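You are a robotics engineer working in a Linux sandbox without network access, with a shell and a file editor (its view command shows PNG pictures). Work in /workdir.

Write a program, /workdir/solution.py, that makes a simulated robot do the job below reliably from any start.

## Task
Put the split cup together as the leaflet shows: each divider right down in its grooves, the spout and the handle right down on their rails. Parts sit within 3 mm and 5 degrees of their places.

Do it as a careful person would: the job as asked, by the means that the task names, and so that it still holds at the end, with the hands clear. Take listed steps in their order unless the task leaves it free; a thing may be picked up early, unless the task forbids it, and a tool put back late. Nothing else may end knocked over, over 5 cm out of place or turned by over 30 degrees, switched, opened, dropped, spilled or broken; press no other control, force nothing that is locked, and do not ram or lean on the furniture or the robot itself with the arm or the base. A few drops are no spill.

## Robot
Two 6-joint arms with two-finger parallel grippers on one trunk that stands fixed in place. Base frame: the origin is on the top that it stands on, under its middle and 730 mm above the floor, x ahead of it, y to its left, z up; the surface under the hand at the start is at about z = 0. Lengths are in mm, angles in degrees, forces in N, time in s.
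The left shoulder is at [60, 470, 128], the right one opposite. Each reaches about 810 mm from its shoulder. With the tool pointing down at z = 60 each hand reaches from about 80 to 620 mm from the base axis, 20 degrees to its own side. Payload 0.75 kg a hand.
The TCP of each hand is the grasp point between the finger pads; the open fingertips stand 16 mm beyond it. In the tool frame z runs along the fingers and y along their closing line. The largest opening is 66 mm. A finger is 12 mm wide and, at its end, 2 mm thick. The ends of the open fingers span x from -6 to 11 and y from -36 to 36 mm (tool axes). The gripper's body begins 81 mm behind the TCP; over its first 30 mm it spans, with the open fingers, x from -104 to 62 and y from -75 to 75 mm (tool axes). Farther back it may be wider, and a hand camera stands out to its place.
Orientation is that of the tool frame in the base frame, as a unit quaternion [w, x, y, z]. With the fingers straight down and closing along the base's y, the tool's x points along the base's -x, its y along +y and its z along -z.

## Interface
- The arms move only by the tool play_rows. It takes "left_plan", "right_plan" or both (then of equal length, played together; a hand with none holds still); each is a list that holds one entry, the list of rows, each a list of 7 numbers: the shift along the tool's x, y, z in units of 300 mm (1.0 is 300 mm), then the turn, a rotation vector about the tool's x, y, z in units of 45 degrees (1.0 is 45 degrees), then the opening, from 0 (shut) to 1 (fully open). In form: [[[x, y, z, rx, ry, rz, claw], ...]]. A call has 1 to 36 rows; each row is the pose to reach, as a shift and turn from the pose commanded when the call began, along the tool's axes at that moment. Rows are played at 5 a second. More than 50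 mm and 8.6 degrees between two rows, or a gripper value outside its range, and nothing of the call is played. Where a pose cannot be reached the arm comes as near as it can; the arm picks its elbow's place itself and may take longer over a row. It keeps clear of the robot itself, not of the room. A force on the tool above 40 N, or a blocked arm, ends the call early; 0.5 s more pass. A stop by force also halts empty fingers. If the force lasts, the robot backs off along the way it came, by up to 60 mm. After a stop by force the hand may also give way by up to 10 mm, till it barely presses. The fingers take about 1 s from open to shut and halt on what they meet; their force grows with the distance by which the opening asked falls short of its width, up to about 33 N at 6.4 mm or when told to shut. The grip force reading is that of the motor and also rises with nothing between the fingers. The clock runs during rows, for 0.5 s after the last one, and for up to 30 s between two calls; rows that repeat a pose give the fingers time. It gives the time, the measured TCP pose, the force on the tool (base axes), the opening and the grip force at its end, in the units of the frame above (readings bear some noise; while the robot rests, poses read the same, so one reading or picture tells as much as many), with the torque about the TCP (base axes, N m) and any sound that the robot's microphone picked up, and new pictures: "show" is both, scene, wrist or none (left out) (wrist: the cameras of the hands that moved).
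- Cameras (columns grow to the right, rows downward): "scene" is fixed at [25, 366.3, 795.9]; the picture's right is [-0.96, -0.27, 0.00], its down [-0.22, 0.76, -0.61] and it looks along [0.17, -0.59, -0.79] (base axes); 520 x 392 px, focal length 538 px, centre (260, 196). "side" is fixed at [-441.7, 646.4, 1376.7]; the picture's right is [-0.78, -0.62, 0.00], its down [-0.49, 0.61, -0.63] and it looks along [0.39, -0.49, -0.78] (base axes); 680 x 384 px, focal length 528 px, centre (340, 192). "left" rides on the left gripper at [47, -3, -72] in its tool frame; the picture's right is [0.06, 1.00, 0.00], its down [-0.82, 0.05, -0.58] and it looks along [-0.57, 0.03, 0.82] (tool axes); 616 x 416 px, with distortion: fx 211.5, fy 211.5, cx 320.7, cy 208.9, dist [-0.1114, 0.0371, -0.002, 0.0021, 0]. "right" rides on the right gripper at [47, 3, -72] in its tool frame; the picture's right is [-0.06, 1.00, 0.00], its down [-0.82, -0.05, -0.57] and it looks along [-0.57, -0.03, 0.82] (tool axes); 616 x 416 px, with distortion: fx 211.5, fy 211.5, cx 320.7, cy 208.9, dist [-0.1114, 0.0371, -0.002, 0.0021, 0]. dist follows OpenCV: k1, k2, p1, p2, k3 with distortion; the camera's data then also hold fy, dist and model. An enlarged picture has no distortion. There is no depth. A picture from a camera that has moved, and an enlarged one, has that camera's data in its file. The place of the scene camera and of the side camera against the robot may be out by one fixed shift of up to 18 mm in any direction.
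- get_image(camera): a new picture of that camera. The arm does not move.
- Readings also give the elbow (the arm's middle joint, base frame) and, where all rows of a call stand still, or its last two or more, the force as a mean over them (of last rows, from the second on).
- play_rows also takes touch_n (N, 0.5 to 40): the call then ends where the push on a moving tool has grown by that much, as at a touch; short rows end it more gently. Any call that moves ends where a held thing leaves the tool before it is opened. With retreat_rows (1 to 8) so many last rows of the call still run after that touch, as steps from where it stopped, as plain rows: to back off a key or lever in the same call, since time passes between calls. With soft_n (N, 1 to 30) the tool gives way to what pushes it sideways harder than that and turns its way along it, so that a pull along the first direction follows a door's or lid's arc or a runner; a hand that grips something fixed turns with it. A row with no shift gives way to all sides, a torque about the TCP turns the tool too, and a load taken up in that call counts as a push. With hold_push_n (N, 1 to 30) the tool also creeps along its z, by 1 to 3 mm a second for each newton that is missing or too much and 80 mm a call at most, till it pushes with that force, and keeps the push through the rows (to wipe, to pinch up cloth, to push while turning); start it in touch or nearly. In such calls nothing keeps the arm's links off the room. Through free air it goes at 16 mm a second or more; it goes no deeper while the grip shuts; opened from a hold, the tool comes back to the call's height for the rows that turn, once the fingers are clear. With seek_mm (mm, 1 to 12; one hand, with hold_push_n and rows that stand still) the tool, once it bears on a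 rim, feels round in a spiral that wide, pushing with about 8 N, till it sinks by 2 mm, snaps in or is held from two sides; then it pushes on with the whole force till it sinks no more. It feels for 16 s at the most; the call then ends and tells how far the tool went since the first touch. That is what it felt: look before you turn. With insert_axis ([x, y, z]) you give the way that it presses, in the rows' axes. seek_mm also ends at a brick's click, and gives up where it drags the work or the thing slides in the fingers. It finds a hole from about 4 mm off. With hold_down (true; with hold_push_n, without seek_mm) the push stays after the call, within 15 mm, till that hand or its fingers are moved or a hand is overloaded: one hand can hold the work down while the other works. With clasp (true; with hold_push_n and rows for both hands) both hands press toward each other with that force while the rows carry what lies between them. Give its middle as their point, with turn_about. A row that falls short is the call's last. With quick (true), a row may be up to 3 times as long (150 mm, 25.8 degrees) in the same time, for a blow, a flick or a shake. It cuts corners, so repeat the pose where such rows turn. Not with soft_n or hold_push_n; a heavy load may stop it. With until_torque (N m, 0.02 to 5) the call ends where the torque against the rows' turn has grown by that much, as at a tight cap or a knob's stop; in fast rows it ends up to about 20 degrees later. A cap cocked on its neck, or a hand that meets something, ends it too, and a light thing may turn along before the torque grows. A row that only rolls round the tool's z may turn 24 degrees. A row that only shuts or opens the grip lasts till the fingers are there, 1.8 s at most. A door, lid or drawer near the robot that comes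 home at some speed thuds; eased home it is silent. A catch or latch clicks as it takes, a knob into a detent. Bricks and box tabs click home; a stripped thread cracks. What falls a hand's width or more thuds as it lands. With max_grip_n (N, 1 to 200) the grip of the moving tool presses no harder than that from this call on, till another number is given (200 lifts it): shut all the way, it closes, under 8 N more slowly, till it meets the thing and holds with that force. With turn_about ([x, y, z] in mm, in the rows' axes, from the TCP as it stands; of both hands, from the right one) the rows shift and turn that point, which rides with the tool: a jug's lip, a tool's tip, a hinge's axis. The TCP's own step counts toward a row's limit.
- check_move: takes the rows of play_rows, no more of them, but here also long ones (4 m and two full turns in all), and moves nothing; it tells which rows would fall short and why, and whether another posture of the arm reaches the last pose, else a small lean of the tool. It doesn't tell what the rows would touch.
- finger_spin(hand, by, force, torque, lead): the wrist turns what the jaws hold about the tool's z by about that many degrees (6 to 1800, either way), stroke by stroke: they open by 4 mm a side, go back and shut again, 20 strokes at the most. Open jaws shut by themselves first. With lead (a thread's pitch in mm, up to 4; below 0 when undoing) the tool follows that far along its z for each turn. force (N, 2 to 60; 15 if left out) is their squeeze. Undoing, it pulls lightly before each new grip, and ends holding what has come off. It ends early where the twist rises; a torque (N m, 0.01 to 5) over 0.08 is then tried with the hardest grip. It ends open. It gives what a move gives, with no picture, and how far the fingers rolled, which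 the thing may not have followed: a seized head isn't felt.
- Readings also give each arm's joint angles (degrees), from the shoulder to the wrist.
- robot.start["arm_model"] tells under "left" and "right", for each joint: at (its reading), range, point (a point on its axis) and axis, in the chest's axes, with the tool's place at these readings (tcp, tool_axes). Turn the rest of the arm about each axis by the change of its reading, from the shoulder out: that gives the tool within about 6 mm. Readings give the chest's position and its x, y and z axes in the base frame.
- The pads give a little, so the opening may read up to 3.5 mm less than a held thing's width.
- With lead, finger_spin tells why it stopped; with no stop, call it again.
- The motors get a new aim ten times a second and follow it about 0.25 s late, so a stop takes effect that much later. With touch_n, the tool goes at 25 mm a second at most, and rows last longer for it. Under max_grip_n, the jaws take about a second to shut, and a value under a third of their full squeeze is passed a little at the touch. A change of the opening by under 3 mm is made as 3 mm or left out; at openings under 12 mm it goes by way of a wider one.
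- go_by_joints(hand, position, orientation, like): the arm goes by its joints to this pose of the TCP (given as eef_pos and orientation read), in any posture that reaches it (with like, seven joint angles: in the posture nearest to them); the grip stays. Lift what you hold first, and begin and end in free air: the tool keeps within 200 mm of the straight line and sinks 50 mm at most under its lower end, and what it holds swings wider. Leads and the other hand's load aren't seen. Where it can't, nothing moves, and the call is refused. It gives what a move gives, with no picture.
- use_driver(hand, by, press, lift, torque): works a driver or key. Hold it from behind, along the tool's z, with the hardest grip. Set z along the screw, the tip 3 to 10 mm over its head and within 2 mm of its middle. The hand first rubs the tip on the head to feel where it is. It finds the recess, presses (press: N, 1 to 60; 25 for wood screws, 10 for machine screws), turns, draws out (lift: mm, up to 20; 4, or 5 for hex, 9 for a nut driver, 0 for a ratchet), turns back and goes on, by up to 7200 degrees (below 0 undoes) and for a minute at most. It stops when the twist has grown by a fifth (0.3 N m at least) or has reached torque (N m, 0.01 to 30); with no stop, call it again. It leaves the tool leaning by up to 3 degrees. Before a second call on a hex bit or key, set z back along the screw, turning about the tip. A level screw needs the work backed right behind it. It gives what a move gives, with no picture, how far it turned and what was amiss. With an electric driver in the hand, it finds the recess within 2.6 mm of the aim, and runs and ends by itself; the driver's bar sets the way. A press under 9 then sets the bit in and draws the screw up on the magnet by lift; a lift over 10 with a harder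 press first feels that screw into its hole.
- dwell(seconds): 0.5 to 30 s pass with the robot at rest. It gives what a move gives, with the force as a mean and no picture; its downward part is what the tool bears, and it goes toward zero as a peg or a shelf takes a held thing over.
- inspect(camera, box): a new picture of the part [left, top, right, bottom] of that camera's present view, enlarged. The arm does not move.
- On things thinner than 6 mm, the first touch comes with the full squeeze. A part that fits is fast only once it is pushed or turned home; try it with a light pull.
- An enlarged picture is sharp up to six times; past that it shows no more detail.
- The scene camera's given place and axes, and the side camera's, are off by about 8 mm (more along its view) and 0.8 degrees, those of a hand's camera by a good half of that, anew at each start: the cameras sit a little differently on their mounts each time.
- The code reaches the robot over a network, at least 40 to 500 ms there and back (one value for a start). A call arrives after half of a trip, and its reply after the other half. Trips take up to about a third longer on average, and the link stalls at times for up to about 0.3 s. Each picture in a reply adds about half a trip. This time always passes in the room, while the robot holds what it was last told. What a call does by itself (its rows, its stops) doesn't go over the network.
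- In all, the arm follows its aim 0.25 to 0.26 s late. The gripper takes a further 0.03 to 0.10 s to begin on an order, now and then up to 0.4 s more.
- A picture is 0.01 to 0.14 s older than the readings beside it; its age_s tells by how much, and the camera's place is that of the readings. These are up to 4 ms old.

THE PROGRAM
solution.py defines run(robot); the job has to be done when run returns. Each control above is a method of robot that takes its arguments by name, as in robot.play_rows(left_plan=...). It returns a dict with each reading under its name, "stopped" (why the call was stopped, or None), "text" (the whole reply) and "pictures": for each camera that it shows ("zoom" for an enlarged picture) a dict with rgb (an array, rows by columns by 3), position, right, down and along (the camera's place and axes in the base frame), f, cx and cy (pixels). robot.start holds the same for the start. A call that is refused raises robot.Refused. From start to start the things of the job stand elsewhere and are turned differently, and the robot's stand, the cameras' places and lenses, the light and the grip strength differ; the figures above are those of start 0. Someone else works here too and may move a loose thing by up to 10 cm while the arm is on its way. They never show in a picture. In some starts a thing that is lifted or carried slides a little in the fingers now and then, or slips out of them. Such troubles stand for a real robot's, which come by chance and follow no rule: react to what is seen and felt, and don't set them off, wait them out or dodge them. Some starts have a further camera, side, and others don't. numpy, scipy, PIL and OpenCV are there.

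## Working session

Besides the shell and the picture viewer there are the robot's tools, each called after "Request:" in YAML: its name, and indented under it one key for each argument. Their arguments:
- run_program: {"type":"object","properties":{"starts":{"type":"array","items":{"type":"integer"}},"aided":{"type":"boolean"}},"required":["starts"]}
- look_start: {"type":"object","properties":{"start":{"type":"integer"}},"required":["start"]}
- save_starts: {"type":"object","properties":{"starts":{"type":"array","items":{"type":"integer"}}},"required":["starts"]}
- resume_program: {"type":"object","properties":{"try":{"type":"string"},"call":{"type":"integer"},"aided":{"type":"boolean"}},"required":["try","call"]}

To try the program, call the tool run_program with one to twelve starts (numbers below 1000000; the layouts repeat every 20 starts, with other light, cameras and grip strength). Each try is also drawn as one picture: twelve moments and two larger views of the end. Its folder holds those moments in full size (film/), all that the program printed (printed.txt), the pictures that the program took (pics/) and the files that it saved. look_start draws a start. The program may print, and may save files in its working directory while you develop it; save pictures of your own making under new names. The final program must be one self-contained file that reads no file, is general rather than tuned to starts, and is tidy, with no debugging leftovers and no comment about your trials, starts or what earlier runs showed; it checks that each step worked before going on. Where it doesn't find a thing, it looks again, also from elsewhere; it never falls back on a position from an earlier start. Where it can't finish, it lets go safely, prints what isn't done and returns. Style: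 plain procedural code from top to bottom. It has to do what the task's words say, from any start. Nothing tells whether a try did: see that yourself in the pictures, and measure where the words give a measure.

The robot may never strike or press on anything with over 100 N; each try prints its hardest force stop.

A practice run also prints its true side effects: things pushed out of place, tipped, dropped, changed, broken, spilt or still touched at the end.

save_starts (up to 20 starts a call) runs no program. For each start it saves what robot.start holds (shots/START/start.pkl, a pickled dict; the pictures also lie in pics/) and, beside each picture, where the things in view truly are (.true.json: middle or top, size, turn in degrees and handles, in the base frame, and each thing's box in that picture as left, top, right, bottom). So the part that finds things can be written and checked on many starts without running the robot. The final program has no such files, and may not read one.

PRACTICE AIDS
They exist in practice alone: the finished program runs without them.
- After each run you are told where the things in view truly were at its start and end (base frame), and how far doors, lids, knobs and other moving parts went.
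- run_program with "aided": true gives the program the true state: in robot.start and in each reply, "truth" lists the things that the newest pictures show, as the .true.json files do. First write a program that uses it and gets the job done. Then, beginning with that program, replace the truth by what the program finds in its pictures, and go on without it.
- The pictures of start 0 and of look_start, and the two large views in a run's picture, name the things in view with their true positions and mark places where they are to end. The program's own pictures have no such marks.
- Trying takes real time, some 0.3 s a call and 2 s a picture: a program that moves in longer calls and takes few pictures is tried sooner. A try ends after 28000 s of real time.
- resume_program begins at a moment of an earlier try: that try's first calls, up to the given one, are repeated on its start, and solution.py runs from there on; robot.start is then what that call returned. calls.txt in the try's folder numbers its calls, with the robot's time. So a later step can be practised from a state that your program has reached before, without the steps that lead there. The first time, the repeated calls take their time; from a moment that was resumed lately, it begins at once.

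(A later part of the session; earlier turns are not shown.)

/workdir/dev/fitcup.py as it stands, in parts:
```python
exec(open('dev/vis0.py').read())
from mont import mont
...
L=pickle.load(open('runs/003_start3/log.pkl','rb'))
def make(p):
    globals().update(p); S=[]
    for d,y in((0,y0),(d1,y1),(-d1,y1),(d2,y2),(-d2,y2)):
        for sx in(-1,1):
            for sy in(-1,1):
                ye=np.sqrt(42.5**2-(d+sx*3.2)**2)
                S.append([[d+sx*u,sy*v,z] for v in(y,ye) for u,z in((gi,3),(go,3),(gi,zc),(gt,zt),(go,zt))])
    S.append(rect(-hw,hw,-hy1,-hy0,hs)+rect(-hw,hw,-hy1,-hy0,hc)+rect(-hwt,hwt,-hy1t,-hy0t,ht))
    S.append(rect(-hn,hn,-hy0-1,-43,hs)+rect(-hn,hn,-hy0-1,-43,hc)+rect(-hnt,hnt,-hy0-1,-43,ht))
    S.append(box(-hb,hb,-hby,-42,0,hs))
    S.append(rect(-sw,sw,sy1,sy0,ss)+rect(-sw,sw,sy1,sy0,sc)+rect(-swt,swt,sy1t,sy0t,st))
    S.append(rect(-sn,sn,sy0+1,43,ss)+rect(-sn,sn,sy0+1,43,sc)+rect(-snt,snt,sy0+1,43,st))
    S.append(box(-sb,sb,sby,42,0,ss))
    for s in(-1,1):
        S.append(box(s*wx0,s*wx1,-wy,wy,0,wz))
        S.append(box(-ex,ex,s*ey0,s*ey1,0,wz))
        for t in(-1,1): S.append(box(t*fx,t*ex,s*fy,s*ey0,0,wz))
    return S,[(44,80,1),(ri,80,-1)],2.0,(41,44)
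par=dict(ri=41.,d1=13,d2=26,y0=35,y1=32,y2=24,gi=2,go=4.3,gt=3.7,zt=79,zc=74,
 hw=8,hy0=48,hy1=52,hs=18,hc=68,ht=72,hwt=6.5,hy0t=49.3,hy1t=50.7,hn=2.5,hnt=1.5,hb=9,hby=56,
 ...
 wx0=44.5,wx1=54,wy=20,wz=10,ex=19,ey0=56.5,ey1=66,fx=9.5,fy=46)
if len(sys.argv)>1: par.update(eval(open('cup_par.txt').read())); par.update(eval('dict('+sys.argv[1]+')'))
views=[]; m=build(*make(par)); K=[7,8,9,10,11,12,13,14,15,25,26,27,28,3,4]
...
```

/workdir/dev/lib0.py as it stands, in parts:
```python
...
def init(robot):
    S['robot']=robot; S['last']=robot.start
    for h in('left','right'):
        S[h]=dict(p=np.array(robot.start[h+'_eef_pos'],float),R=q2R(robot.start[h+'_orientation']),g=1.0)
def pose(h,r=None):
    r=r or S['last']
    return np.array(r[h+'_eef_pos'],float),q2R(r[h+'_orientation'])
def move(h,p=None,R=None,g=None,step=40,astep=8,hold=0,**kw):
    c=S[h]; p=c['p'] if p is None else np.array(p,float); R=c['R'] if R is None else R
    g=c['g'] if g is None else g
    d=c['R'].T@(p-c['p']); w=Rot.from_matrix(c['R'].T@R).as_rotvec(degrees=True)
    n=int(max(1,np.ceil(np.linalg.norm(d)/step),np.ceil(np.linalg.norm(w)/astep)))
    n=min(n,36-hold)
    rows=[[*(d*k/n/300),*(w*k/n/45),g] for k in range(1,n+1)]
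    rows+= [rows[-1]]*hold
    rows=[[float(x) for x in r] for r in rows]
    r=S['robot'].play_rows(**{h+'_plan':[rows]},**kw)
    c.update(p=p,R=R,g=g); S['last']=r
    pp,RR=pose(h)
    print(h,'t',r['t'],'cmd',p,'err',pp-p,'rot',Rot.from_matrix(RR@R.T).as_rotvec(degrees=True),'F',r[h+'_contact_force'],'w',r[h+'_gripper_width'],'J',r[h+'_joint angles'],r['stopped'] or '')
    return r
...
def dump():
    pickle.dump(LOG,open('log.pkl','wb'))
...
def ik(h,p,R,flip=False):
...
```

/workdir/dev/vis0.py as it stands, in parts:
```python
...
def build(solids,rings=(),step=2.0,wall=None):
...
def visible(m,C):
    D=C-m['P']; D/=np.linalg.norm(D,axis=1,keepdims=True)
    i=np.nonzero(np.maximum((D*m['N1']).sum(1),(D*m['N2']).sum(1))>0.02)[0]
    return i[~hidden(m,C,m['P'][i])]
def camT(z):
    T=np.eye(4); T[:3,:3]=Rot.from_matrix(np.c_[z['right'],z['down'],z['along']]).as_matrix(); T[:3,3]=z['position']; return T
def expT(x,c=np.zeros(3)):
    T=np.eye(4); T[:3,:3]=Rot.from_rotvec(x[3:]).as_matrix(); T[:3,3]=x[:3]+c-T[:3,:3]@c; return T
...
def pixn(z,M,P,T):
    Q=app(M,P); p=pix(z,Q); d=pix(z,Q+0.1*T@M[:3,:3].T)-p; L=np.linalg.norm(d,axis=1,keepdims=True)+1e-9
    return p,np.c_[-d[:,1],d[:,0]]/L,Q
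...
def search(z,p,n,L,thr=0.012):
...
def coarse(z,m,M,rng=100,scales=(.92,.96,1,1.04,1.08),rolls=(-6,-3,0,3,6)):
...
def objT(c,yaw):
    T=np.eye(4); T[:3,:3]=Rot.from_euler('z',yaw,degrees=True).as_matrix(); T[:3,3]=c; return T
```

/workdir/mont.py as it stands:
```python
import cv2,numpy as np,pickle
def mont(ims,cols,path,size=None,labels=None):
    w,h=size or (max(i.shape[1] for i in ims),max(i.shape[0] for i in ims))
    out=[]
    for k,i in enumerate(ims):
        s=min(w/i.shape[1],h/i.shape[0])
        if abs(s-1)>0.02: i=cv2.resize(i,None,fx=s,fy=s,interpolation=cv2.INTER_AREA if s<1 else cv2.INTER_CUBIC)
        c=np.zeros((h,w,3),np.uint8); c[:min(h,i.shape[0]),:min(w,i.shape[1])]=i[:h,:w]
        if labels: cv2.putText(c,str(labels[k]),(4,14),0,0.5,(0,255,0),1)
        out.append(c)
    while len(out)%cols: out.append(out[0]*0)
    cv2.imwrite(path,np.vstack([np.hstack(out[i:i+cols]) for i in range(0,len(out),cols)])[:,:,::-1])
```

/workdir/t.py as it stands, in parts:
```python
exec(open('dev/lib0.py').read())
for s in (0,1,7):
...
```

Request:
run_program:
  starts: [3,14,22]
  aided: true

```text
start 3: the program ran to its end; ended at 466 s after 495 calls; force stops 0; side effects: none; picture: runs/004_start3/film.png
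truly, at the start (base frame, mm): narrow divider middle [170.0, -185.0, 58.0], turned -90.0 degrees; medium divider middle [316.0, 160.0, 58.0], turned -90.0 degrees; wide divider middle [170.0, 85.0, 58.0], turned -90.0 degrees; medium divider middle [246.0, -260.0, 58.0], turned -90.0 degrees; narrow divider middle [245.0, 160.0, 58.0], turned -90.0 degrees; cup handle middle [356.0, -78.0, 37.0], turned -53.0 degrees; pouring spout middle [358.0, 52.0, 31.0], turned -120.0 degrees; split cup middle [220.0, -50.0, 51.0], turned -90.0 degrees; split cup leaflet middle [503.0, -63.0, 133.0], turned -89.0 degrees; cup parts board middle [240.0, -50.0, 18.0], turned -90.0 degrees; yellow poured coaster middle [375.0, 485.0, 4.0], turned -97.0 degrees; purple poured coaster middle [215.0, 495.0, 4.0], turned -86.0 degrees
truly, at the end (base frame, mm): narrow divider middle [170.0, -185.0, 58.0], turned -90.0 degrees; medium divider middle [316.0, 160.0, 58.0], turned -90.0 degrees; wide divider middle [170.0, 85.0, 58.0], turned -90.0 degrees; medium divider middle [246.0, -260.0, 58.0], turned -90.0 degrees; narrow divider middle [245.0, 160.0, 58.0], turned -90.0 degrees; cup handle middle [356.0, -78.0, 37.0], turned -53.0 degrees; pouring spout middle [358.0, 52.0, 31.0], turned -120.0 degrees; purple poured coaster middle [215.0, 495.0, 4.0], turned -86.0 degrees; yellow poured coaster middle [375.0, 485.0, 4.0], turned -97.0 degrees; orange poured coaster middle [225.0, -590.0, 4.0], turned -93.0 degrees; blue poured coaster middle [385.0, -600.0, 4.0], turned -84.0 degrees; green poured coaster middle [535.0, 500.0, 4.0], turned -88.0 degrees; split cup middle [220.0, -50.0, 51.0], turned -90.0 degrees
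9] F [-2.3, -5.9, -2.7] w 66.0 J [64.5, 3.4, 0.0, 96.2, 12.1, 59.6, -27.4] 
right t 451.2 cmd [220. -50. 201.] err [-1.6 -3.  -9.8] rot [-1.4   0.7  -0.16] F [-3.5, -4.8, -1.8] w 66.0 J [64.5, 3.4, 0.0, 96.2, 12.1, 59.7, -27.4] 
right t 452.0 cmd [220. -50. 201.] err [-1.2 -3.4 -9.8] rot [-1.4   0.71 -0.5 ] F [-4.0, -7.2, -2.9] w 66.0 J [64.5, 3.4, 0.0, 96.2, 12.0, 59.8, -27.6] 
right t 452.8 cmd [220. -50. 201.] err [-1.5 -4.  -9.5] rot [-1.58  0.56 -0.12] F [-5.2, -8.4, -3.4] w 66.0 J [64.5, 3.4, 0.0, 96.0, 12.0, 60.0, -28.4] 
right t 453.6 cmd [220. -50. 201.] err [-0.7 -1.7 -8.3] rot [-0.92  0.5  -0.13] F [-0.1, 1.3, 1.5] w 66.0 J [64.5, 3.4, 0.0, 96.0, 12.2, 59.4, -29.1] 
right t 454.5 cmd [220. -50. 201.] err [-1.3 -3.  -9. ] rot [-1.33  0.74 -0.33] F [-3.1, -6.2, -2.2] w 66.0 J [64.5, 3.4, 0.0, 96.0, 12.1, 59.8, -29.1] 
right t 455.3 cmd [220. -50. 201.] err [-0.9 -3.1 -9. ] rot [-1.35  0.73 -0.59] F [-4.1, -7.1, -1.6] w 66.0 J [64.5, 3.4, 0.0, 96.0, 11.9, 59.8, -29.3] 
right t 456.1 cmd [220. -50. 201.] err [-0.9 -3.1 -9.3] rot [-1.59  0.68 -0.27] F [-4.4, -8.2, -2.5] w 66.0 J [64.5, 3.5, 0.0, 96.0, 11.9, 59.9, -30.2] 
right t 456.9 cmd [220. -50. 201.] err [-1.3 -2.7 -9.1] rot [-1.43  0.82 -0.41] F [-0.6, -3.3, -0.3] w 66.0 J [64.5, 3.5, 0.0, 95.9, 12.1, 59.9, -30.6] 
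right t 457.7 cmd [220. -50. 201.] err [-0.8 -2.9 -9.2] rot [-1.42  0.55 -0.22] F [-3.6, -5.3, -1.9] w 66.0 J [64.5, 3.5, 0.0, 95.9, 11.9, 59.9, -31.3] 
right t 458.6 cmd [220. -50. 201.] err [-0.8 -2.8 -9.1] rot [-1.44  0.74 -0.6 ] F [-2.2, -5.0, -1.4] w 66.0 J [64.5, 3.5, 0.0, 95.9, 11.9, 59.9, -31.3] 
right t 459.4 cmd [220. -50. 201.] err [-0.5 -2.8 -8.9] rot [-1.42  0.36 -0.1 ] F [-1.2, -0.4, -0.2] w 66.0 J [64.5, 3.5, 0.0, 95.9, 11.9, 59.8, -31.5] 
right t 460.2 cmd [220. -50. 201.] err [-0.5 -2.7 -8.9] rot [-1.26  0.35  0.23] F [-1.4, -5.1, -2.6] w 66.0 J [64.5, 3.5, 0.0, 95.9, 11.9, 59.8, -31.3] 
right t 461.0 cmd [220. -50. 201.] err [-0.5 -2.8 -8.9] rot [-1.35  0.24  0.63] F [-1.6, -4.1, -1.4] w 66.0 J [64.5, 3.5, 0.0, 95.9, 11.9, 59.9, -31.2] 
right t 461.9 cmd [220. -50. 201.] err [-1.5 -2.5 -8.8] rot [-1.33  0.51  0.44] F [-0.7, -3.3, 0.3] w 66.0 J [64.5, 3.5, 0.0, 95.8, 12.2, 59.9, -30.6] 
right t 462.7 cmd [220. -50. 201.] err [-1.2 -2.6 -8.9] rot [-1.41  0.52  0.28] F [-1.5, -4.3, -2.1] w 66.0 J [64.5, 3.5, 0.0, 95.8, 12.1, 60.0, -29.8] 
right goto t 466.0 cmd [250, -400, 300] err [ 1.2  1.9 -2.9] rot [-0.23  0.8   0.46] J [20.5, -27.1, 0.0, 102.7, 0.1, 105.2, 20.0]

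start 14: the program ran to its end; ended at 477 s after 495 calls; force stops 0; side effects: none; picture: runs/004_start14/film.png
truly, at the start (base frame, mm): narrow divider middle [170.0, -185.0, 58.0], turned -90.0 degrees; medium divider middle [316.0, 160.0, 58.0], turned -90.0 degrees; wide divider middle [170.0, 85.0, 58.0], turned -90.0 degrees; medium divider middle [246.0, -260.0, 58.0], turned -90.0 degrees; narrow divider middle [245.0, 160.0, 58.0], turned -90.0 degrees; cup handle middle [351.0, -77.0, 37.0], turned -118.0 degrees; pouring spout middle [354.0, 25.0, 31.0], turned -15.0 degrees; split cup middle [220.0, -50.0, 51.0], turned -90.0 degrees; cup parts board middle [240.0, -50.0, 18.0], turned -90.0 degrees; split cup leaflet middle [518.0, -24.0, 133.0], turned -89.0 degrees
truly, at the end (base frame, mm): narrow divider middle [170.0, -185.0, 58.0], turned -90.0 degrees; medium divider middle [316.0, 160.0, 58.0], turned -90.0 degrees; wide divider middle [170.0, 85.0, 58.0], turned -90.0 degrees; medium divider middle [246.0, -260.0, 58.0], turned -90.0 degrees; narrow divider middle [245.0, 160.0, 58.0], turned -90.0 degrees; cup handle middle [351.0, -77.0, 37.0], turned -118.0 degrees; pouring spout middle [354.0, 25.0, 31.0], turned -15.0 degrees; purple poured coaster middle [215.0, 495.0, 4.0], turned -86.0 degrees; yellow poured coaster middle [375.0, 485.0, 4.0], turned -97.0 degrees; orange poured coaster middle [225.0, -590.0, 4.0], turned -93.0 degrees; blue poured coaster middle [385.0, -600.0, 4.0], turned -84.0 degrees; green poured coaster middle [535.0, 500.0, 4.0], turned -88.0 degrees; split cup middle [220.0, -50.0, 51.0], turned -90.0 degrees
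8  0.32  0.34] F [-2.3, -7.0, -2.1] w 66.0 J [64.4, 3.5, 0.0, 95.9, 11.9, 60.1, -27.4] 
right t 461.6 cmd [220. -50. 201.] err [ 0.  -3.6 -9.1] rot [-1.58  0.52 -0.12] F [-2.4, -6.6, -1.4] w 66.0 J [64.4, 3.5, 0.0, 95.9, 11.9, 60.1, -27.4] 
right t 462.4 cmd [220. -50. 201.] err [ 0.4 -2.7 -8.9] rot [-1.23  0.53 -0.45] F [-1.6, -2.4, -0.3] w 66.0 J [64.4, 3.5, 0.0, 95.8, 11.9, 59.8, -27.7] 
right t 463.4 cmd [220. -50. 201.] err [ 0.2 -2.6 -8.9] rot [-1.33  0.5  -0.21] F [-1.0, -1.5, 1.0] w 66.0 J [64.4, 3.5, 0.0, 95.8, 12.0, 59.8, -28.5] 
right t 464.2 cmd [220. -50. 201.] err [ 0.5 -2.6 -8.9] rot [-1.33  0.48 -0.39] F [-0.4, -2.0, -0.2] w 66.0 J [64.4, 3.5, 0.0, 95.8, 11.9, 59.8, -28.7] 
right t 465.1 cmd [220. -50. 201.] err [ 0.4 -2.8 -9. ] rot [-1.41  0.5  -0.39] F [-1.2, -2.3, -2.0] w 66.0 J [64.4, 3.5, 0.0, 95.8, 11.8, 59.8, -29.2] 
right t 466.0 cmd [220. -50. 201.] err [ 0.5 -3.  -9. ] rot [-1.33  0.59 -0.7 ] F [-1.2, -1.5, 0.4] w 66.0 J [64.4, 3.5, 0.0, 95.8, 11.8, 59.9, -29.4] 
right t 466.8 cmd [220. -50. 201.] err [ 0.2 -1.7 -8.6] rot [-1.08  0.37 -0.34] F [1.4, 2.7, 2.1] w 66.0 J [64.5, 3.5, 0.0, 95.8, 12.0, 59.5, -30.4] 
right t 467.6 cmd [220. -50. 201.] err [ 0.  -2.  -8.7] rot [-1.18  0.6  -0.54] F [-1.1, -2.6, -0.4] w 66.0 J [64.5, 3.5, 0.0, 95.8, 12.0, 59.7, -30.5] 
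right t 468.5 cmd [220. -50. 201.] err [ 0.2 -2.6 -8.9] rot [-1.34  0.54 -0.56] F [-0.8, -2.3, 0.1] w 66.0 J [64.5, 3.5, 0.0, 95.8, 11.8, 59.8, -31.0] 
right t 469.3 cmd [220. -50. 201.] err [ 0.  -1.5 -8.4] rot [-1.    0.4  -0.17] F [0.7, 2.4, 1.6] w 66.0 J [64.5, 3.5, 0.0, 95.8, 12.0, 59.5, -32.0] 
right t 470.2 cmd [220. -50. 201.] err [-0.3 -2.5 -8.8] rot [-1.42  0.48  0.09] F [-2.4, -4.0, -1.4] w 66.0 J [64.5, 3.5, 0.0, 95.8, 12.0, 59.9, -31.7] 
right t 471.0 cmd [220. -50. 201.] err [-0.1 -2.1 -8.7] rot [-1.24  0.33  0.31] F [0.6, -0.5, 0.5] w 66.0 J [64.5, 3.5, 0.0, 95.8, 12.0, 59.8, -31.4] 
right t 471.9 cmd [220. -50. 201.] err [-0.1 -1.4 -8.5] rot [-1.08  0.23  0.29] F [-0.3, 0.9, 0.4] w 66.0 J [64.5, 3.5, 0.0, 95.8, 12.1, 59.5, -31.0] 
right t 472.7 cmd [220. -50. 201.] err [-0.4 -1.5 -8.5] rot [-1.02  0.12  0.69] F [-1.2, -1.6, -1.0] w 66.0 J [64.5, 3.5, 0.0, 95.8, 12.1, 59.6, -30.9] 
right t 473.6 cmd [220. -50. 201.] err [-0.4 -1.5 -8.6] rot [-1.    0.23  0.47] F [-0.4, 1.3, 1.4] w 66.0 J [64.5, 3.5, 0.0, 95.8, 12.1, 59.6, -30.2] 
right goto t 476.9 cmd [250, -400, 300] err [ 1.1  1.7 -3.1] rot [-0.34  0.8   0.57] J [20.5, -27.1, 0.0, 102.7, 0.0, 105.2, 19.9]

start 22: the program ran to its end; ended at 456 s after 495 calls; force stops 0; side effects: none; picture: runs/004_start22/film.png
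truly, at the start (base frame, mm): narrow divider middle [220.0, -185.0, 58.0], turned -90.0 degrees; medium divider middle [366.0, 160.0, 58.0], turned -90.0 degrees; wide divider middle [220.0, 85.0, 58.0], turned -90.0 degrees; medium divider middle [296.0, -260.0, 58.0], turned -90.0 degrees; narrow divider middle [295.0, 160.0, 58.0], turned -90.0 degrees; cup handle middle [395.0, -121.0, 37.0], turned -56.0 degrees; pouring spout middle [351.0, 41.0, 31.0], turned -150.0 degrees; split cup middle [270.0, -50.0, 51.0], turned -90.0 degrees; cup parts board middle [290.0, -50.0, 18.0], turned -90.0 degrees; split cup leaflet middle [549.0, -62.0, 133.0], turned -85.0 degrees; yellow poured coaster middle [425.0, 485.0, 4.0], turned -97.0 degrees; purple poured coaster middle [265.0, 495.0, 4.0], turned -86.0 degrees
truly, at the end (base frame, mm): narrow divider middle [220.0, -185.0, 58.0], turned -90.0 degrees; medium divider middle [366.0, 160.0, 58.0], turned -90.0 degrees; wide divider middle [220.0, 85.0, 58.0], turned -90.0 degrees; medium divider middle [296.0, -260.0, 58.0], turned -90.0 degrees; narrow divider middle [295.0, 160.0, 58.0], turned -90.0 degrees; cup handle middle [395.0, -121.0, 37.0], turned -56.0 degrees; pouring spout middle [351.0, 41.0, 31.0], turned -150.0 degrees; purple poured coaster middle [265.0, 495.0, 4.0], turned -86.0 degrees; orange poured coaster middle [275.0, -590.0, 4.0], turned -93.0 degrees; yellow poured coaster middle [425.0, 485.0, 4.0], turned -97.0 degrees; blue poured coaster middle [435.0, -600.0, 4.0], turned -84.0 degrees; split cup middle [270.0, -50.0, 51.0], turned -90.0 degrees
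05] F [-2.3, -5.0, -2.1] w 66.0 J [57.7, 8.0, 0.0, 90.1, 14.6, 62.5, -34.4] 
right t 442.2 cmd [270. -50. 201.] err [ 0.8 -3.1 -8.9] rot [-1.15  0.63 -0.26] F [0.4, -1.7, 0.4] w 66.0 J [57.7, 8.0, 0.0, 90.1, 14.5, 62.5, -34.4] 
right t 443.0 cmd [270. -50. 201.] err [ 0.8 -3.  -8.9] rot [-1.15  0.84 -0.72] F [0.6, -0.1, 0.6] w 66.0 J [57.7, 8.0, 0.0, 90.1, 14.5, 62.5, -34.5] 
right t 443.8 cmd [270. -50. 201.] err [ 0.8 -3.  -8.9] rot [-1.17  0.73 -0.5 ] F [-1.3, -3.4, -0.6] w 66.0 J [57.7, 8.0, 0.0, 90.1, 14.5, 62.4, -35.1] 
right t 444.6 cmd [270. -50. 201.] err [ 0.7 -2.9 -8.9] rot [-1.23  0.73 -0.42] F [0.0, -3.1, -0.4] w 66.0 J [57.8, 8.0, 0.0, 90.1, 14.5, 62.4, -35.7] 
right t 445.3 cmd [270. -50. 201.] err [ 0.6 -2.9 -8.9] rot [-1.17  0.58 -0.37] F [-1.3, -3.5, -0.5] w 66.0 J [57.8, 8.0, 0.0, 90.1, 14.5, 62.4, -36.2] 
right t 446.1 cmd [270. -50. 201.] err [ 0.6 -2.7 -8.9] rot [-1.17  0.68 -0.35] F [-1.7, -2.0, -0.1] w 66.0 J [57.8, 8.0, 0.0, 90.1, 14.5, 62.4, -36.8] 
right t 446.9 cmd [270. -50. 201.] err [ 0.5 -2.6 -8.9] rot [-1.08  0.79 -0.74] F [-1.3, -3.8, -1.5] w 66.0 J [57.8, 8.0, 0.0, 90.1, 14.5, 62.4, -36.8] 
right t 447.7 cmd [270. -50. 201.] err [ 0.5 -2.6 -8.9] rot [-1.08  0.7  -0.6 ] F [-1.7, -2.7, -0.9] w 66.0 J [57.8, 8.0, 0.0, 90.1, 14.5, 62.4, -37.5] 
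right t 448.4 cmd [270. -50. 201.] err [ 0.5 -2.6 -8.9] rot [-1.08  0.61 -0.46] F [-1.8, -1.7, -0.3] w 66.0 J [57.8, 8.0, 0.0, 90.1, 14.5, 62.4, -38.2] 
right t 449.2 cmd [270. -50. 201.] err [ 0.5 -2.5 -8.9] rot [-1.08  0.52 -0.31] F [-1.5, -1.7, -0.8] w 66.0 J [57.8, 8.0, 0.0, 90.0, 14.5, 62.4, -38.9] 
right t 450.0 cmd [270. -50. 201.] err [ 0.  -3.1 -9.2] rot [-1.34  0.53  0.27] F [-2.4, -4.9, -1.5] w 66.0 J [57.8, 8.0, 0.0, 90.0, 14.5, 62.6, -38.9] 
right t 450.8 cmd [270. -50. 201.] err [ 0.  -3.  -9.2] rot [-1.26  0.51  0.27] F [-1.8, -3.4, -0.8] w 66.0 J [57.8, 8.0, 0.0, 90.0, 14.5, 62.6, -38.4] 
right t 451.5 cmd [270. -50. 201.] err [-0.1 -3.1 -9.2] rot [-1.34  0.48  0.27] F [-3.3, -6.4, -2.0] w 66.0 J [57.8, 8.0, 0.0, 90.0, 14.5, 62.7, -38.0] 
right t 452.3 cmd [270. -50. 201.] err [ 0.2 -2.7 -9. ] rot [-1.25  0.5   0.11] F [-2.1, -3.7, -0.8] w 66.0 J [57.8, 8.0, 0.0, 90.0, 14.5, 62.5, -37.3] 
right t 453.1 cmd [270. -50. 201.] err [ 0.2 -2.7 -9. ] rot [-1.25  0.55  0.12] F [-2.5, -3.6, -0.6] w 66.0 J [57.8, 8.1, 0.0, 90.0, 14.5, 62.6, -36.8] 
right goto t 456.3 cmd [250, -400, 300] err [ 1.6  1.7 -2.7] rot [-0.34  0.69  0.23] J [20.7, -27.0, 0.0, 102.6, -0.1, 105.2, 20.2]
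```

```bash
cd /workdir; ls runs
```

```text
002_start3
003_start3
004_start14
004_start22
004_start3
```

```bash
cd /workdir; cat > dev/an1.py <<'E'
exec(open('dev/lib0.py').read())
try:
    import matplotlib; print('mpl ok')
except Exception as e: print(e)
L=pickle.load(open('runs/004_start22/log.pkl','rb'))
im=np.full((900,1600,3),255,np.uint8)
for hi,h in enumerate(('left','right')):
    st=[d for t,d in L if t=='step' and d['h']==h]
    qc=np.array([ik(h,*d['cmd']) for d in st])[:,[0,1,3,4,5,6]]; qr=np.array([d['r'][h+'_joint angles'] for d in st])[:,[0,1,3,4,5,6]]
    qk=np.array([ik(h,*pose(h,d['r'])) for d in st])[:,[0,1,3,4,5,6]]
    pc=np.array([d['cmd'][0] for d in st]); pr=np.array([d['r'][h+'_eef_pos'] for d in st])
    for k in range(9):
        a,b=(qc[:,k]*12,qk[:,k]*12) if k<6 else (pc[:,k-6]*3.5,pr[:,k-6]*3.5)
        for v,col in((a,(255,0,0)),(b,(0,0,255))):
            pts=np.c_[hi*800+10+np.arange(len(v))*5,50+k*100-(v-v.mean())].astype(np.int32); cv2.polylines(im,[pts],False,col,1,cv2.LINE_AA)
        cv2.putText(im,f'{k} {(b-a).mean()/(12 if k<6 else 3.5):.2f}',(hi*800+5,k*100+15),0,.45,(0,0,0))
cv2.imwrite('v/a.png',im)
E
python3 dev/an1.py
```

```text
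No module named 'matplotlib'
```

View /workdir/v/a.png

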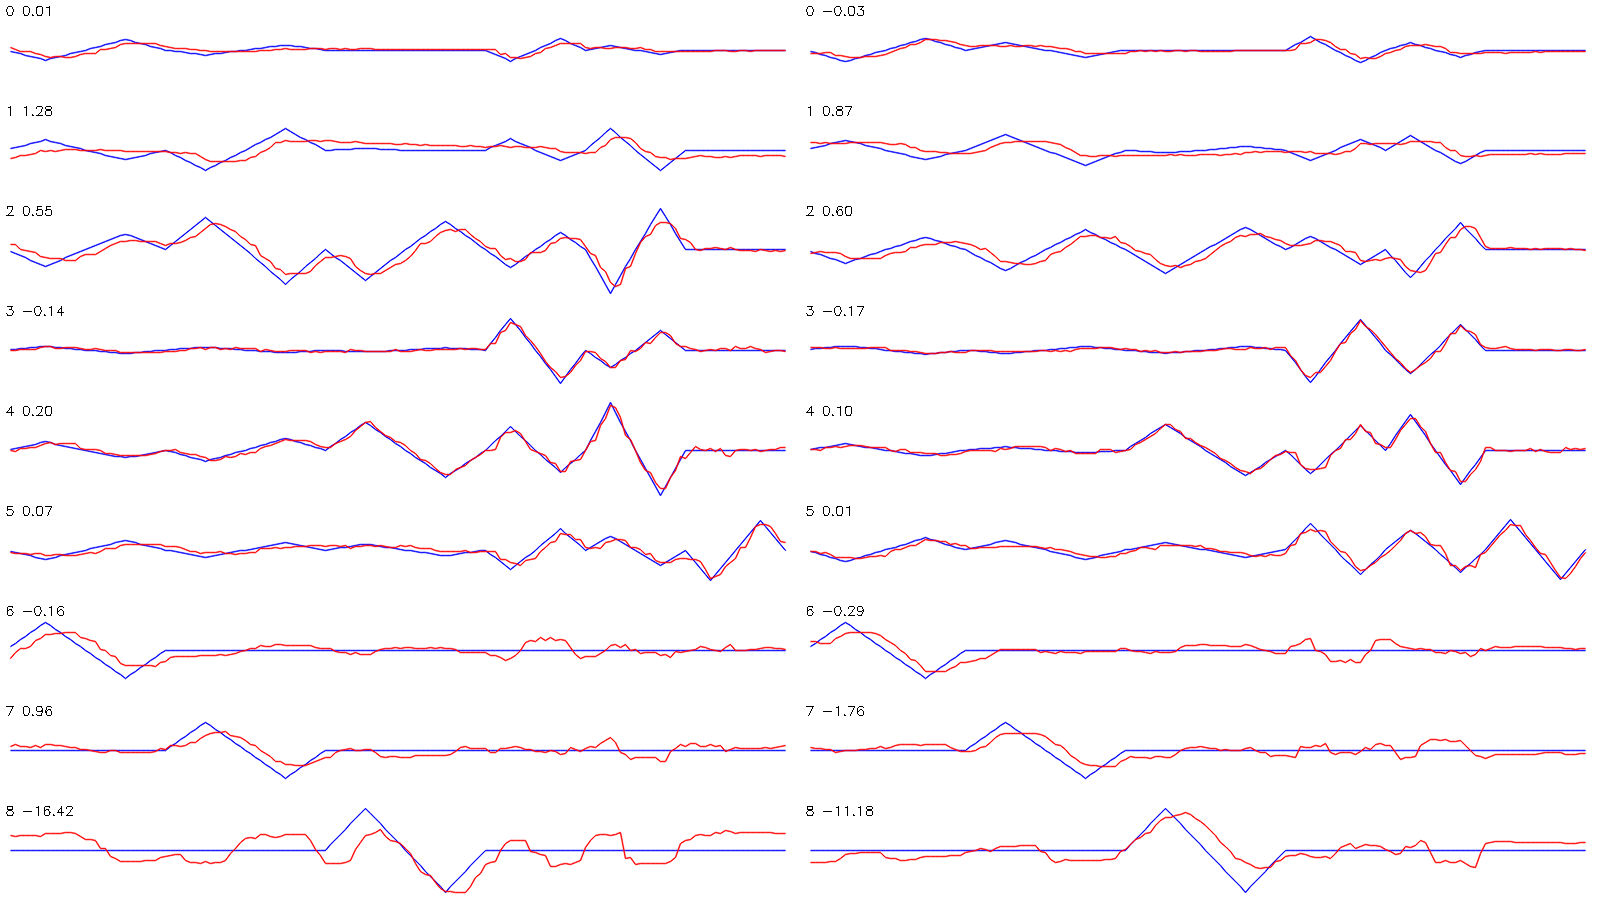

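```bash
cd /workdir; cat > dev/an1.py <<'E'
exec(open('dev/lib0.py').read())
np.set_printoptions(linewidth=250)
L=pickle.load(open('runs/004_start22/log.pkl','rb'))
h='right'
st=[d for t,d in L if t=='step' and d['h']==h]
qc=np.array([ik(h,*d['cmd']) for d in st])[:,[0,1,3,4,5,6]]; qr=np.array([d['r'][h+'_joint angles'] for d in st])[:,[0,1,3,4,5,6]]
pc=np.array([d['cmd'][0] for d in st]); pr=np.array([d['r'][h+'_eef_pos'] for d in st])
for i in list(range(8,24))+list(range(72,90))+list(range(140,150)): print(i,qc[i]-qc[0],qr[i]-qc[i],pr[i]-pc[i],st[i]['r'][h+'_contact_force'])
E
python3 dev/an1.py
cat > dev/an2.py <<'E'
exec(open('dev/lib0.py').read()); exec(open('dev/vis0.py').read())
src=open('dev/fitcup.py').read(); exec(src[src.index('def make'):src.index('par=dict')])
par=eval(open('cup_par.txt').read()); par.update(gt=3.7,zt=79,hy1t=51.3)
m=build(*make(par)); out=[]
import json
for run,cup in(('004_start3',[220,-50,11]),('004_start14',[220,-50,11]),('004_start22',[270,-50,11])):
    for t,z in pickle.load(open(f'runs/{run}/log.pkl','rb')):
        if t not in('cal','cal2'): continue
        M=coarse(z,m,np.linalg.inv(camT(z))@objT(cup,0),rng=90)
        for LL in(12,8,8,5,5,4,3,3,3):
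            i=visible(m,np.linalg.inv(M)[:3,3]); p,n,Q=pixn(z,M,m['P'][i],m['T'][i]); h,w=z['rgb'].shape[:2]
            ok=(p>4).all(1)&(p<[w-5,h-5]).all(1); i,p,n,Q=i[ok],p[ok],n[ok],Q[ok]
            d,wt=search(z,p,n,LL); G=z['f']/Q[:,2:]*np.c_[n,-(n*Q[:,:2]).sum(1)/Q[:,2]]; J=np.c_[G,np.cross(Q,G)]
            wt=wt/(1+(d/(LL/4))**2); M=expT(np.linalg.solve(J.T@(J*wt[:,None])+np.diag([.1]*3+[1e3]*3),J.T@(wt*d)))@M
        out.append(dict(run=run,h=z['cam'],tag=t,true=objT(cup,0)@np.linalg.inv(M),read=camT(z),r=z['reading'],cmd=z['cmd'],q=((abs(d)<1)*(wt>0)).mean()))
pickle.dump(out,open('cal.pkl','wb')); print(np.sort([o['q'] for o in out]))
E
time python3 dev/an2.py
```

```text
8 [-0.73  0.61 -0.82  0.25  0.38 -0.73] [ 0.2   0.82  0.81 -0.35  0.04  0.12] [ -2.3  -1.8 -12.2] [-0.8, -1.7, -0.4]
9 [-0.61  0.51 -0.68  0.21  0.32 -0.61] [ 0.08  0.92  0.68 -0.31  0.1   0.  ] [ -1.3  -1.8 -12.1] [-1.6, -1.3, -1.1]
10 [-0.49  0.41 -0.54  0.17  0.26 -0.49] [-0.05  1.03  0.54 -0.27  0.17 -0.12] [ -0.3  -1.7 -12. ] [0.9, 0.3, -0.1]
11 [-0.37  0.31 -0.41  0.13  0.19 -0.37] [-0.17  1.13  0.3  -0.22  0.13 -0.14] [  0.8  -1.5 -11.9] [2.3, 3.2, 1.2]
12 [-0.24  0.2  -0.27  0.08  0.13 -0.24] [-0.19  1.23  0.16 -0.18  0.2  -0.16] [  1.6  -1.2 -11.8] [4.3, 5.0, 1.5]
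13 [-0.12  0.1  -0.14  0.04  0.06 -0.12] [-0.31  1.33  0.13 -0.14  0.26 -0.28] [  2.5  -1.2 -11.8] [4.0, 4.4, 1.2]
14 [0. 0. 0. 0. 0. 0.] [-0.33  1.43 -0.01 -0.1   0.22 -0.4 ] [  2.9  -0.8 -11.8] [5.9, 8.3, 2.6]
15 [ 0.12 -0.1   0.13 -0.04 -0.06  0.12] [-0.35  1.54  0.16 -0.06  0.19 -0.43] [  2.7  -1.3 -13.3] [7.3, 8.4, 2.1]
16 [ 0.25 -0.2   0.27 -0.09 -0.13  0.25] [-0.38  1.64  0.03 -0.01  0.25 -0.35] [  2.9  -1.  -13.5] [6.3, 7.8, 1.4]
17 [ 0.37 -0.3   0.4  -0.13 -0.19  0.37] [-0.3   1.74 -0.11 -0.07  0.31 -0.38] [  3.1  -0.5 -13.6] [6.5, 8.2, 1.7]
18 [ 0.49 -0.4   0.53 -0.17 -0.25  0.5 ] [-0.32  1.74 -0.04 -0.03  0.27 -0.3 ] [  2.7  -0.3 -14.1] [6.9, 9.6, 2.0]
19 [ 0.62 -0.5   0.66 -0.22 -0.31  0.62] [-0.25  1.84 -0.07 -0.08  0.34 -0.33] [  2.6  -0.2 -14.1] [6.2, 8.4, 0.5]
20 [ 0.74 -0.6   0.8  -0.26 -0.37  0.75] [-0.17  1.73  0.1  -0.04  0.2  -0.35] [  1.9  -0.2 -14. ] [5.7, 8.8, 2.4]
21 [ 0.86 -0.7   0.93 -0.3  -0.44  0.87] [-0.3   1.73 -0.03  0.01  0.26 -0.48] [  2.8  -0.3 -14. ] [7.0, 8.8, 2.8]
22 [ 0.99 -0.8   1.05 -0.35 -0.5   1.  ] [-0.22  1.63 -0.06 -0.05  0.32 -0.31] [  2.2  -0.5 -13.3] [6.2, 9.2, 1.9]
23 [ 1.11 -0.89  1.18 -0.39 -0.56  1.13] [-0.15  1.63  0.01 -0.11  0.28 -0.23] [  1.6  -0.1 -13.1] [5.8, 9.4, 1.7]
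72 [ 0.12 -0.31 -1.61 -0.29  1.82  0.67] [-0.15  0.74  1.   -0.11  0.2  -0.17] [ -0.9  -3.9 -12.3] [-2.7, -6.6, -2.1]
73 [ 0.12 -0.28 -1.36 -0.25  1.55  0.59] [-0.15  0.71  0.75 -0.14  0.27 -0.1 ] [ -0.6  -3.  -10.4] [-1.5, -4.2, -1.7]
74 [ 0.12 -0.25 -1.1  -0.22  1.28  0.52] [-0.15  0.69  0.4  -0.18  0.24 -0.02] [ 0.3 -2.  -8.6] [1.8, 0.5, 1.3]
75 [ 0.12 -0.23 -0.85 -0.19  1.01  0.44] [-0.15  0.66  0.15 -0.21  0.11  0.06] [ 0.9 -1.2 -6.6] [1.6, 1.5, 3.8]
76 [ 0.12 -0.2  -0.6  -0.15  0.74  0.36] [-0.05  0.63 -0.   -0.25  0.28  0.14] [ 1.  -1.  -5.5] [2.7, 2.8, 3.4]
77 [ 0.12 -0.17 -0.36 -0.11  0.47  0.28] [-0.05  0.6  -0.05 -0.28  0.25  0.21] [ 1.  -1.  -5.1] [2.6, 2.2, 3.8]
78 [ 0.12 -0.13 -0.11 -0.08  0.21  0.2 ] [-0.05  0.57 -0.1  -0.32  0.22  0.19] [ 1.3 -0.8 -4.5] [1.4, 2.7, 4.7]
79 [ 0.12 -0.1   0.13 -0.04 -0.06  0.12] [-0.05  0.54 -0.14 -0.36  0.39  0.27] [ 1.4 -1.1 -4.1] [1.2, 2.3, 4.3]
80 [ 0.12 -0.07  0.38 -0.01 -0.33  0.04] [-0.05  0.6  -0.18 -0.39  0.36  0.25] [ 1.1 -1.3 -4.1] [1.2, 1.9, 4.1]
81 [ 0.12 -0.03  0.62  0.03 -0.6  -0.04] [-0.05  0.56 -0.12 -0.33  0.42  0.23] [ 0.9 -1.4 -4.1] [1.5, 2.3, 4.4]
82 [ 0.12  0.01  0.86  0.07 -0.87 -0.12] [-0.05  0.53  0.04 -0.37  0.29  0.21] [ 0.9 -1.8 -4.5] [1.1, 3.1, 3.1]
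83 [ 0.12  0.05  1.09  0.11 -1.13 -0.2 ] [-0.05  0.49  0.1  -0.41  0.26  0.29] [ 0.9 -1.7 -4.3] [2.2, 2.1, 3.7]
84 [ 0.12  0.09  1.33  0.15 -1.4  -0.28] [-0.05  0.45  0.06 -0.34  0.22  0.27] [ 0.7 -1.8 -4. ] [1.7, 2.1, 4.2]
85 [ 0.12  0.13  1.56  0.19 -1.67 -0.36] [-0.05  0.41  0.23 -0.38  0.19  0.25] [ 0.6 -1.9 -4.6] [1.1, 1.7, 2.7]
86 [ 0.12  0.17  1.8   0.23 -1.93 -0.44] [-0.05  0.36 -0.   -0.32  0.36  0.23] [ 0.6 -1.8 -3.4] [0.1, 0.3, 4.1]
87 [ 0.12  0.21  2.03  0.27 -2.2  -0.52] [-0.05  0.42 -0.24 -0.36  0.42  0.32] [ 1.2 -1.2 -2.8] [0.7, 0.6, 3.0]
88 [ 0.12  0.17  1.8   0.23 -1.93 -0.44] [-0.05  0.56  0.1  -0.32  0.06  0.13] [ 1.  -1.1 -4.9] [1.3, 2.3, 3.3]
89 [ 0.12  0.13  1.56  0.19 -1.67 -0.36] [-0.05  0.61  0.33 -0.28  0.09  0.05] [ 0.4 -1.9 -7.2] [-2.0, -3.3, 0.1]
140 [ 0.12 -0.1   0.13 -0.04 -0.06  2.62] [-0.25  0.64  0.66 -0.06  0.09 -0.43] [ 0.5 -3.  -8.8] [-2.3, -5.0, -2.1]
141 [ 0.12 -0.1   0.13 -0.04 -0.06  2.12] [-0.25  0.64  0.66 -0.16  0.09  0.07] [ 0.8 -3.1 -8.9] [0.4, -1.7, 0.4]
142 [ 0.12 -0.1   0.13 -0.04 -0.06  1.62] [-0.25  0.64  0.66 -0.16  0.09  0.47] [ 0.8 -3.  -8.9] [0.6, -0.1, 0.6]
143 [ 0.12 -0.1   0.13 -0.04 -0.06  1.12] [-0.25  0.64  0.66 -0.16 -0.01  0.37] [ 0.8 -3.  -8.9] [-1.3, -3.4, -0.6]
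144 [ 0.12 -0.1   0.13 -0.04 -0.06  0.62] [-0.15  0.64  0.66 -0.16 -0.01  0.27] [ 0.7 -2.9 -8.9] [0.0, -3.1, -0.4]
145 [ 0.12 -0.1   0.13 -0.04 -0.06  0.12] [-0.15  0.64  0.66 -0.16 -0.01  0.27] [ 0.6 -2.9 -8.9] [-1.3, -3.5, -0.5]
146 [ 0.12 -0.1   0.13 -0.04 -0.06 -0.38] [-0.15  0.64  0.66 -0.16 -0.01  0.17] [ 0.6 -2.7 -8.9] [-1.7, -2.0, -0.1]
147 [ 0.12 -0.1   0.13 -0.04 -0.06 -0.88] [-0.15  0.64  0.66 -0.16 -0.01  0.67] [ 0.5 -2.6 -8.9] [-1.3, -3.8, -1.5]
148 [ 0.12 -0.1   0.13 -0.04 -0.06 -1.38] [-0.15  0.64  0.66 -0.16 -0.01  0.47] [ 0.5 -2.6 -8.9] [-1.7, -2.7, -0.9]
149 [ 0.12 -0.1   0.13 -0.04 -0.06 -1.88] [-0.15  0.64  0.66 -0.16 -0.01  0.27] [ 0.5 -2.6 -8.9] [-1.8, -1.7, -0.3]
[0.27 0.28 0.3  0.3  0.31 0.31 0.32 0.32 0.32 0.33 0.33 0.34 0.34 0.34 0.34 0.34 0.34 0.34 0.34 0.34 0.35 0.35 0.35 0.35 0.35 0.36 0.36 0.36 0.36 0.36 0.37 0.38 0.38 0.38 0.38 0.38 0.38 0.39 0.4
 0.4  0.4  0.4  0.4  0.41 0.41 0.41 0.41 0.42 0.42 0.42 0.43 0.43 0.44 0.44 0.44 0.45 0.45 0.45 0.45 0.46 0.46 0.46 0.47 0.47 0.47 0.47 0.48 0.48 0.48 0.48 0.48 0.48 0.49 0.49 0.49 0.49 0.49 0.5
 0.5  0.51 0.51 0.51 0.52 0.53 0.54 0.54 0.54 0.55 0.57 0.58 0.59 0.59 0.59 0.6  0.61 0.63 0.64 0.66 0.67 0.67 0.68 0.7  0.73 0.75 0.77 0.82 0.83 0.83 0.83 0.83 0.84 0.84 0.85 0.85 0.85 0.86 0.86
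 0.86 0.86 0.87 0.87 0.87 0.87 0.87 0.87 0.87 0.87 0.88 0.88 0.88 0.88 0.88 0.88 0.88 0.88 0.88 0.88 0.88 0.88 0.88 0.88 0.88 0.88 0.88 0.89 0.89 0.89 0.89 0.89 0.89 0.89 0.89 0.89 0.89 0.89 0.89
 0.89 0.9  0.9  0.9  0.9  0.9  0.9  0.9  0.9  0.9  0.9  0.9  0.9  0.9  0.91 0.91 0.91 0.91 0.91 0.91 0.91 0.91 0.91 0.91 0.91 0.91 0.92 0.92 0.92 0.92 0.93 0.93 0.93 0.93 0.93 0.93]
real	0m58.449s
user	1m38.960s
sys	0m1.750s
```

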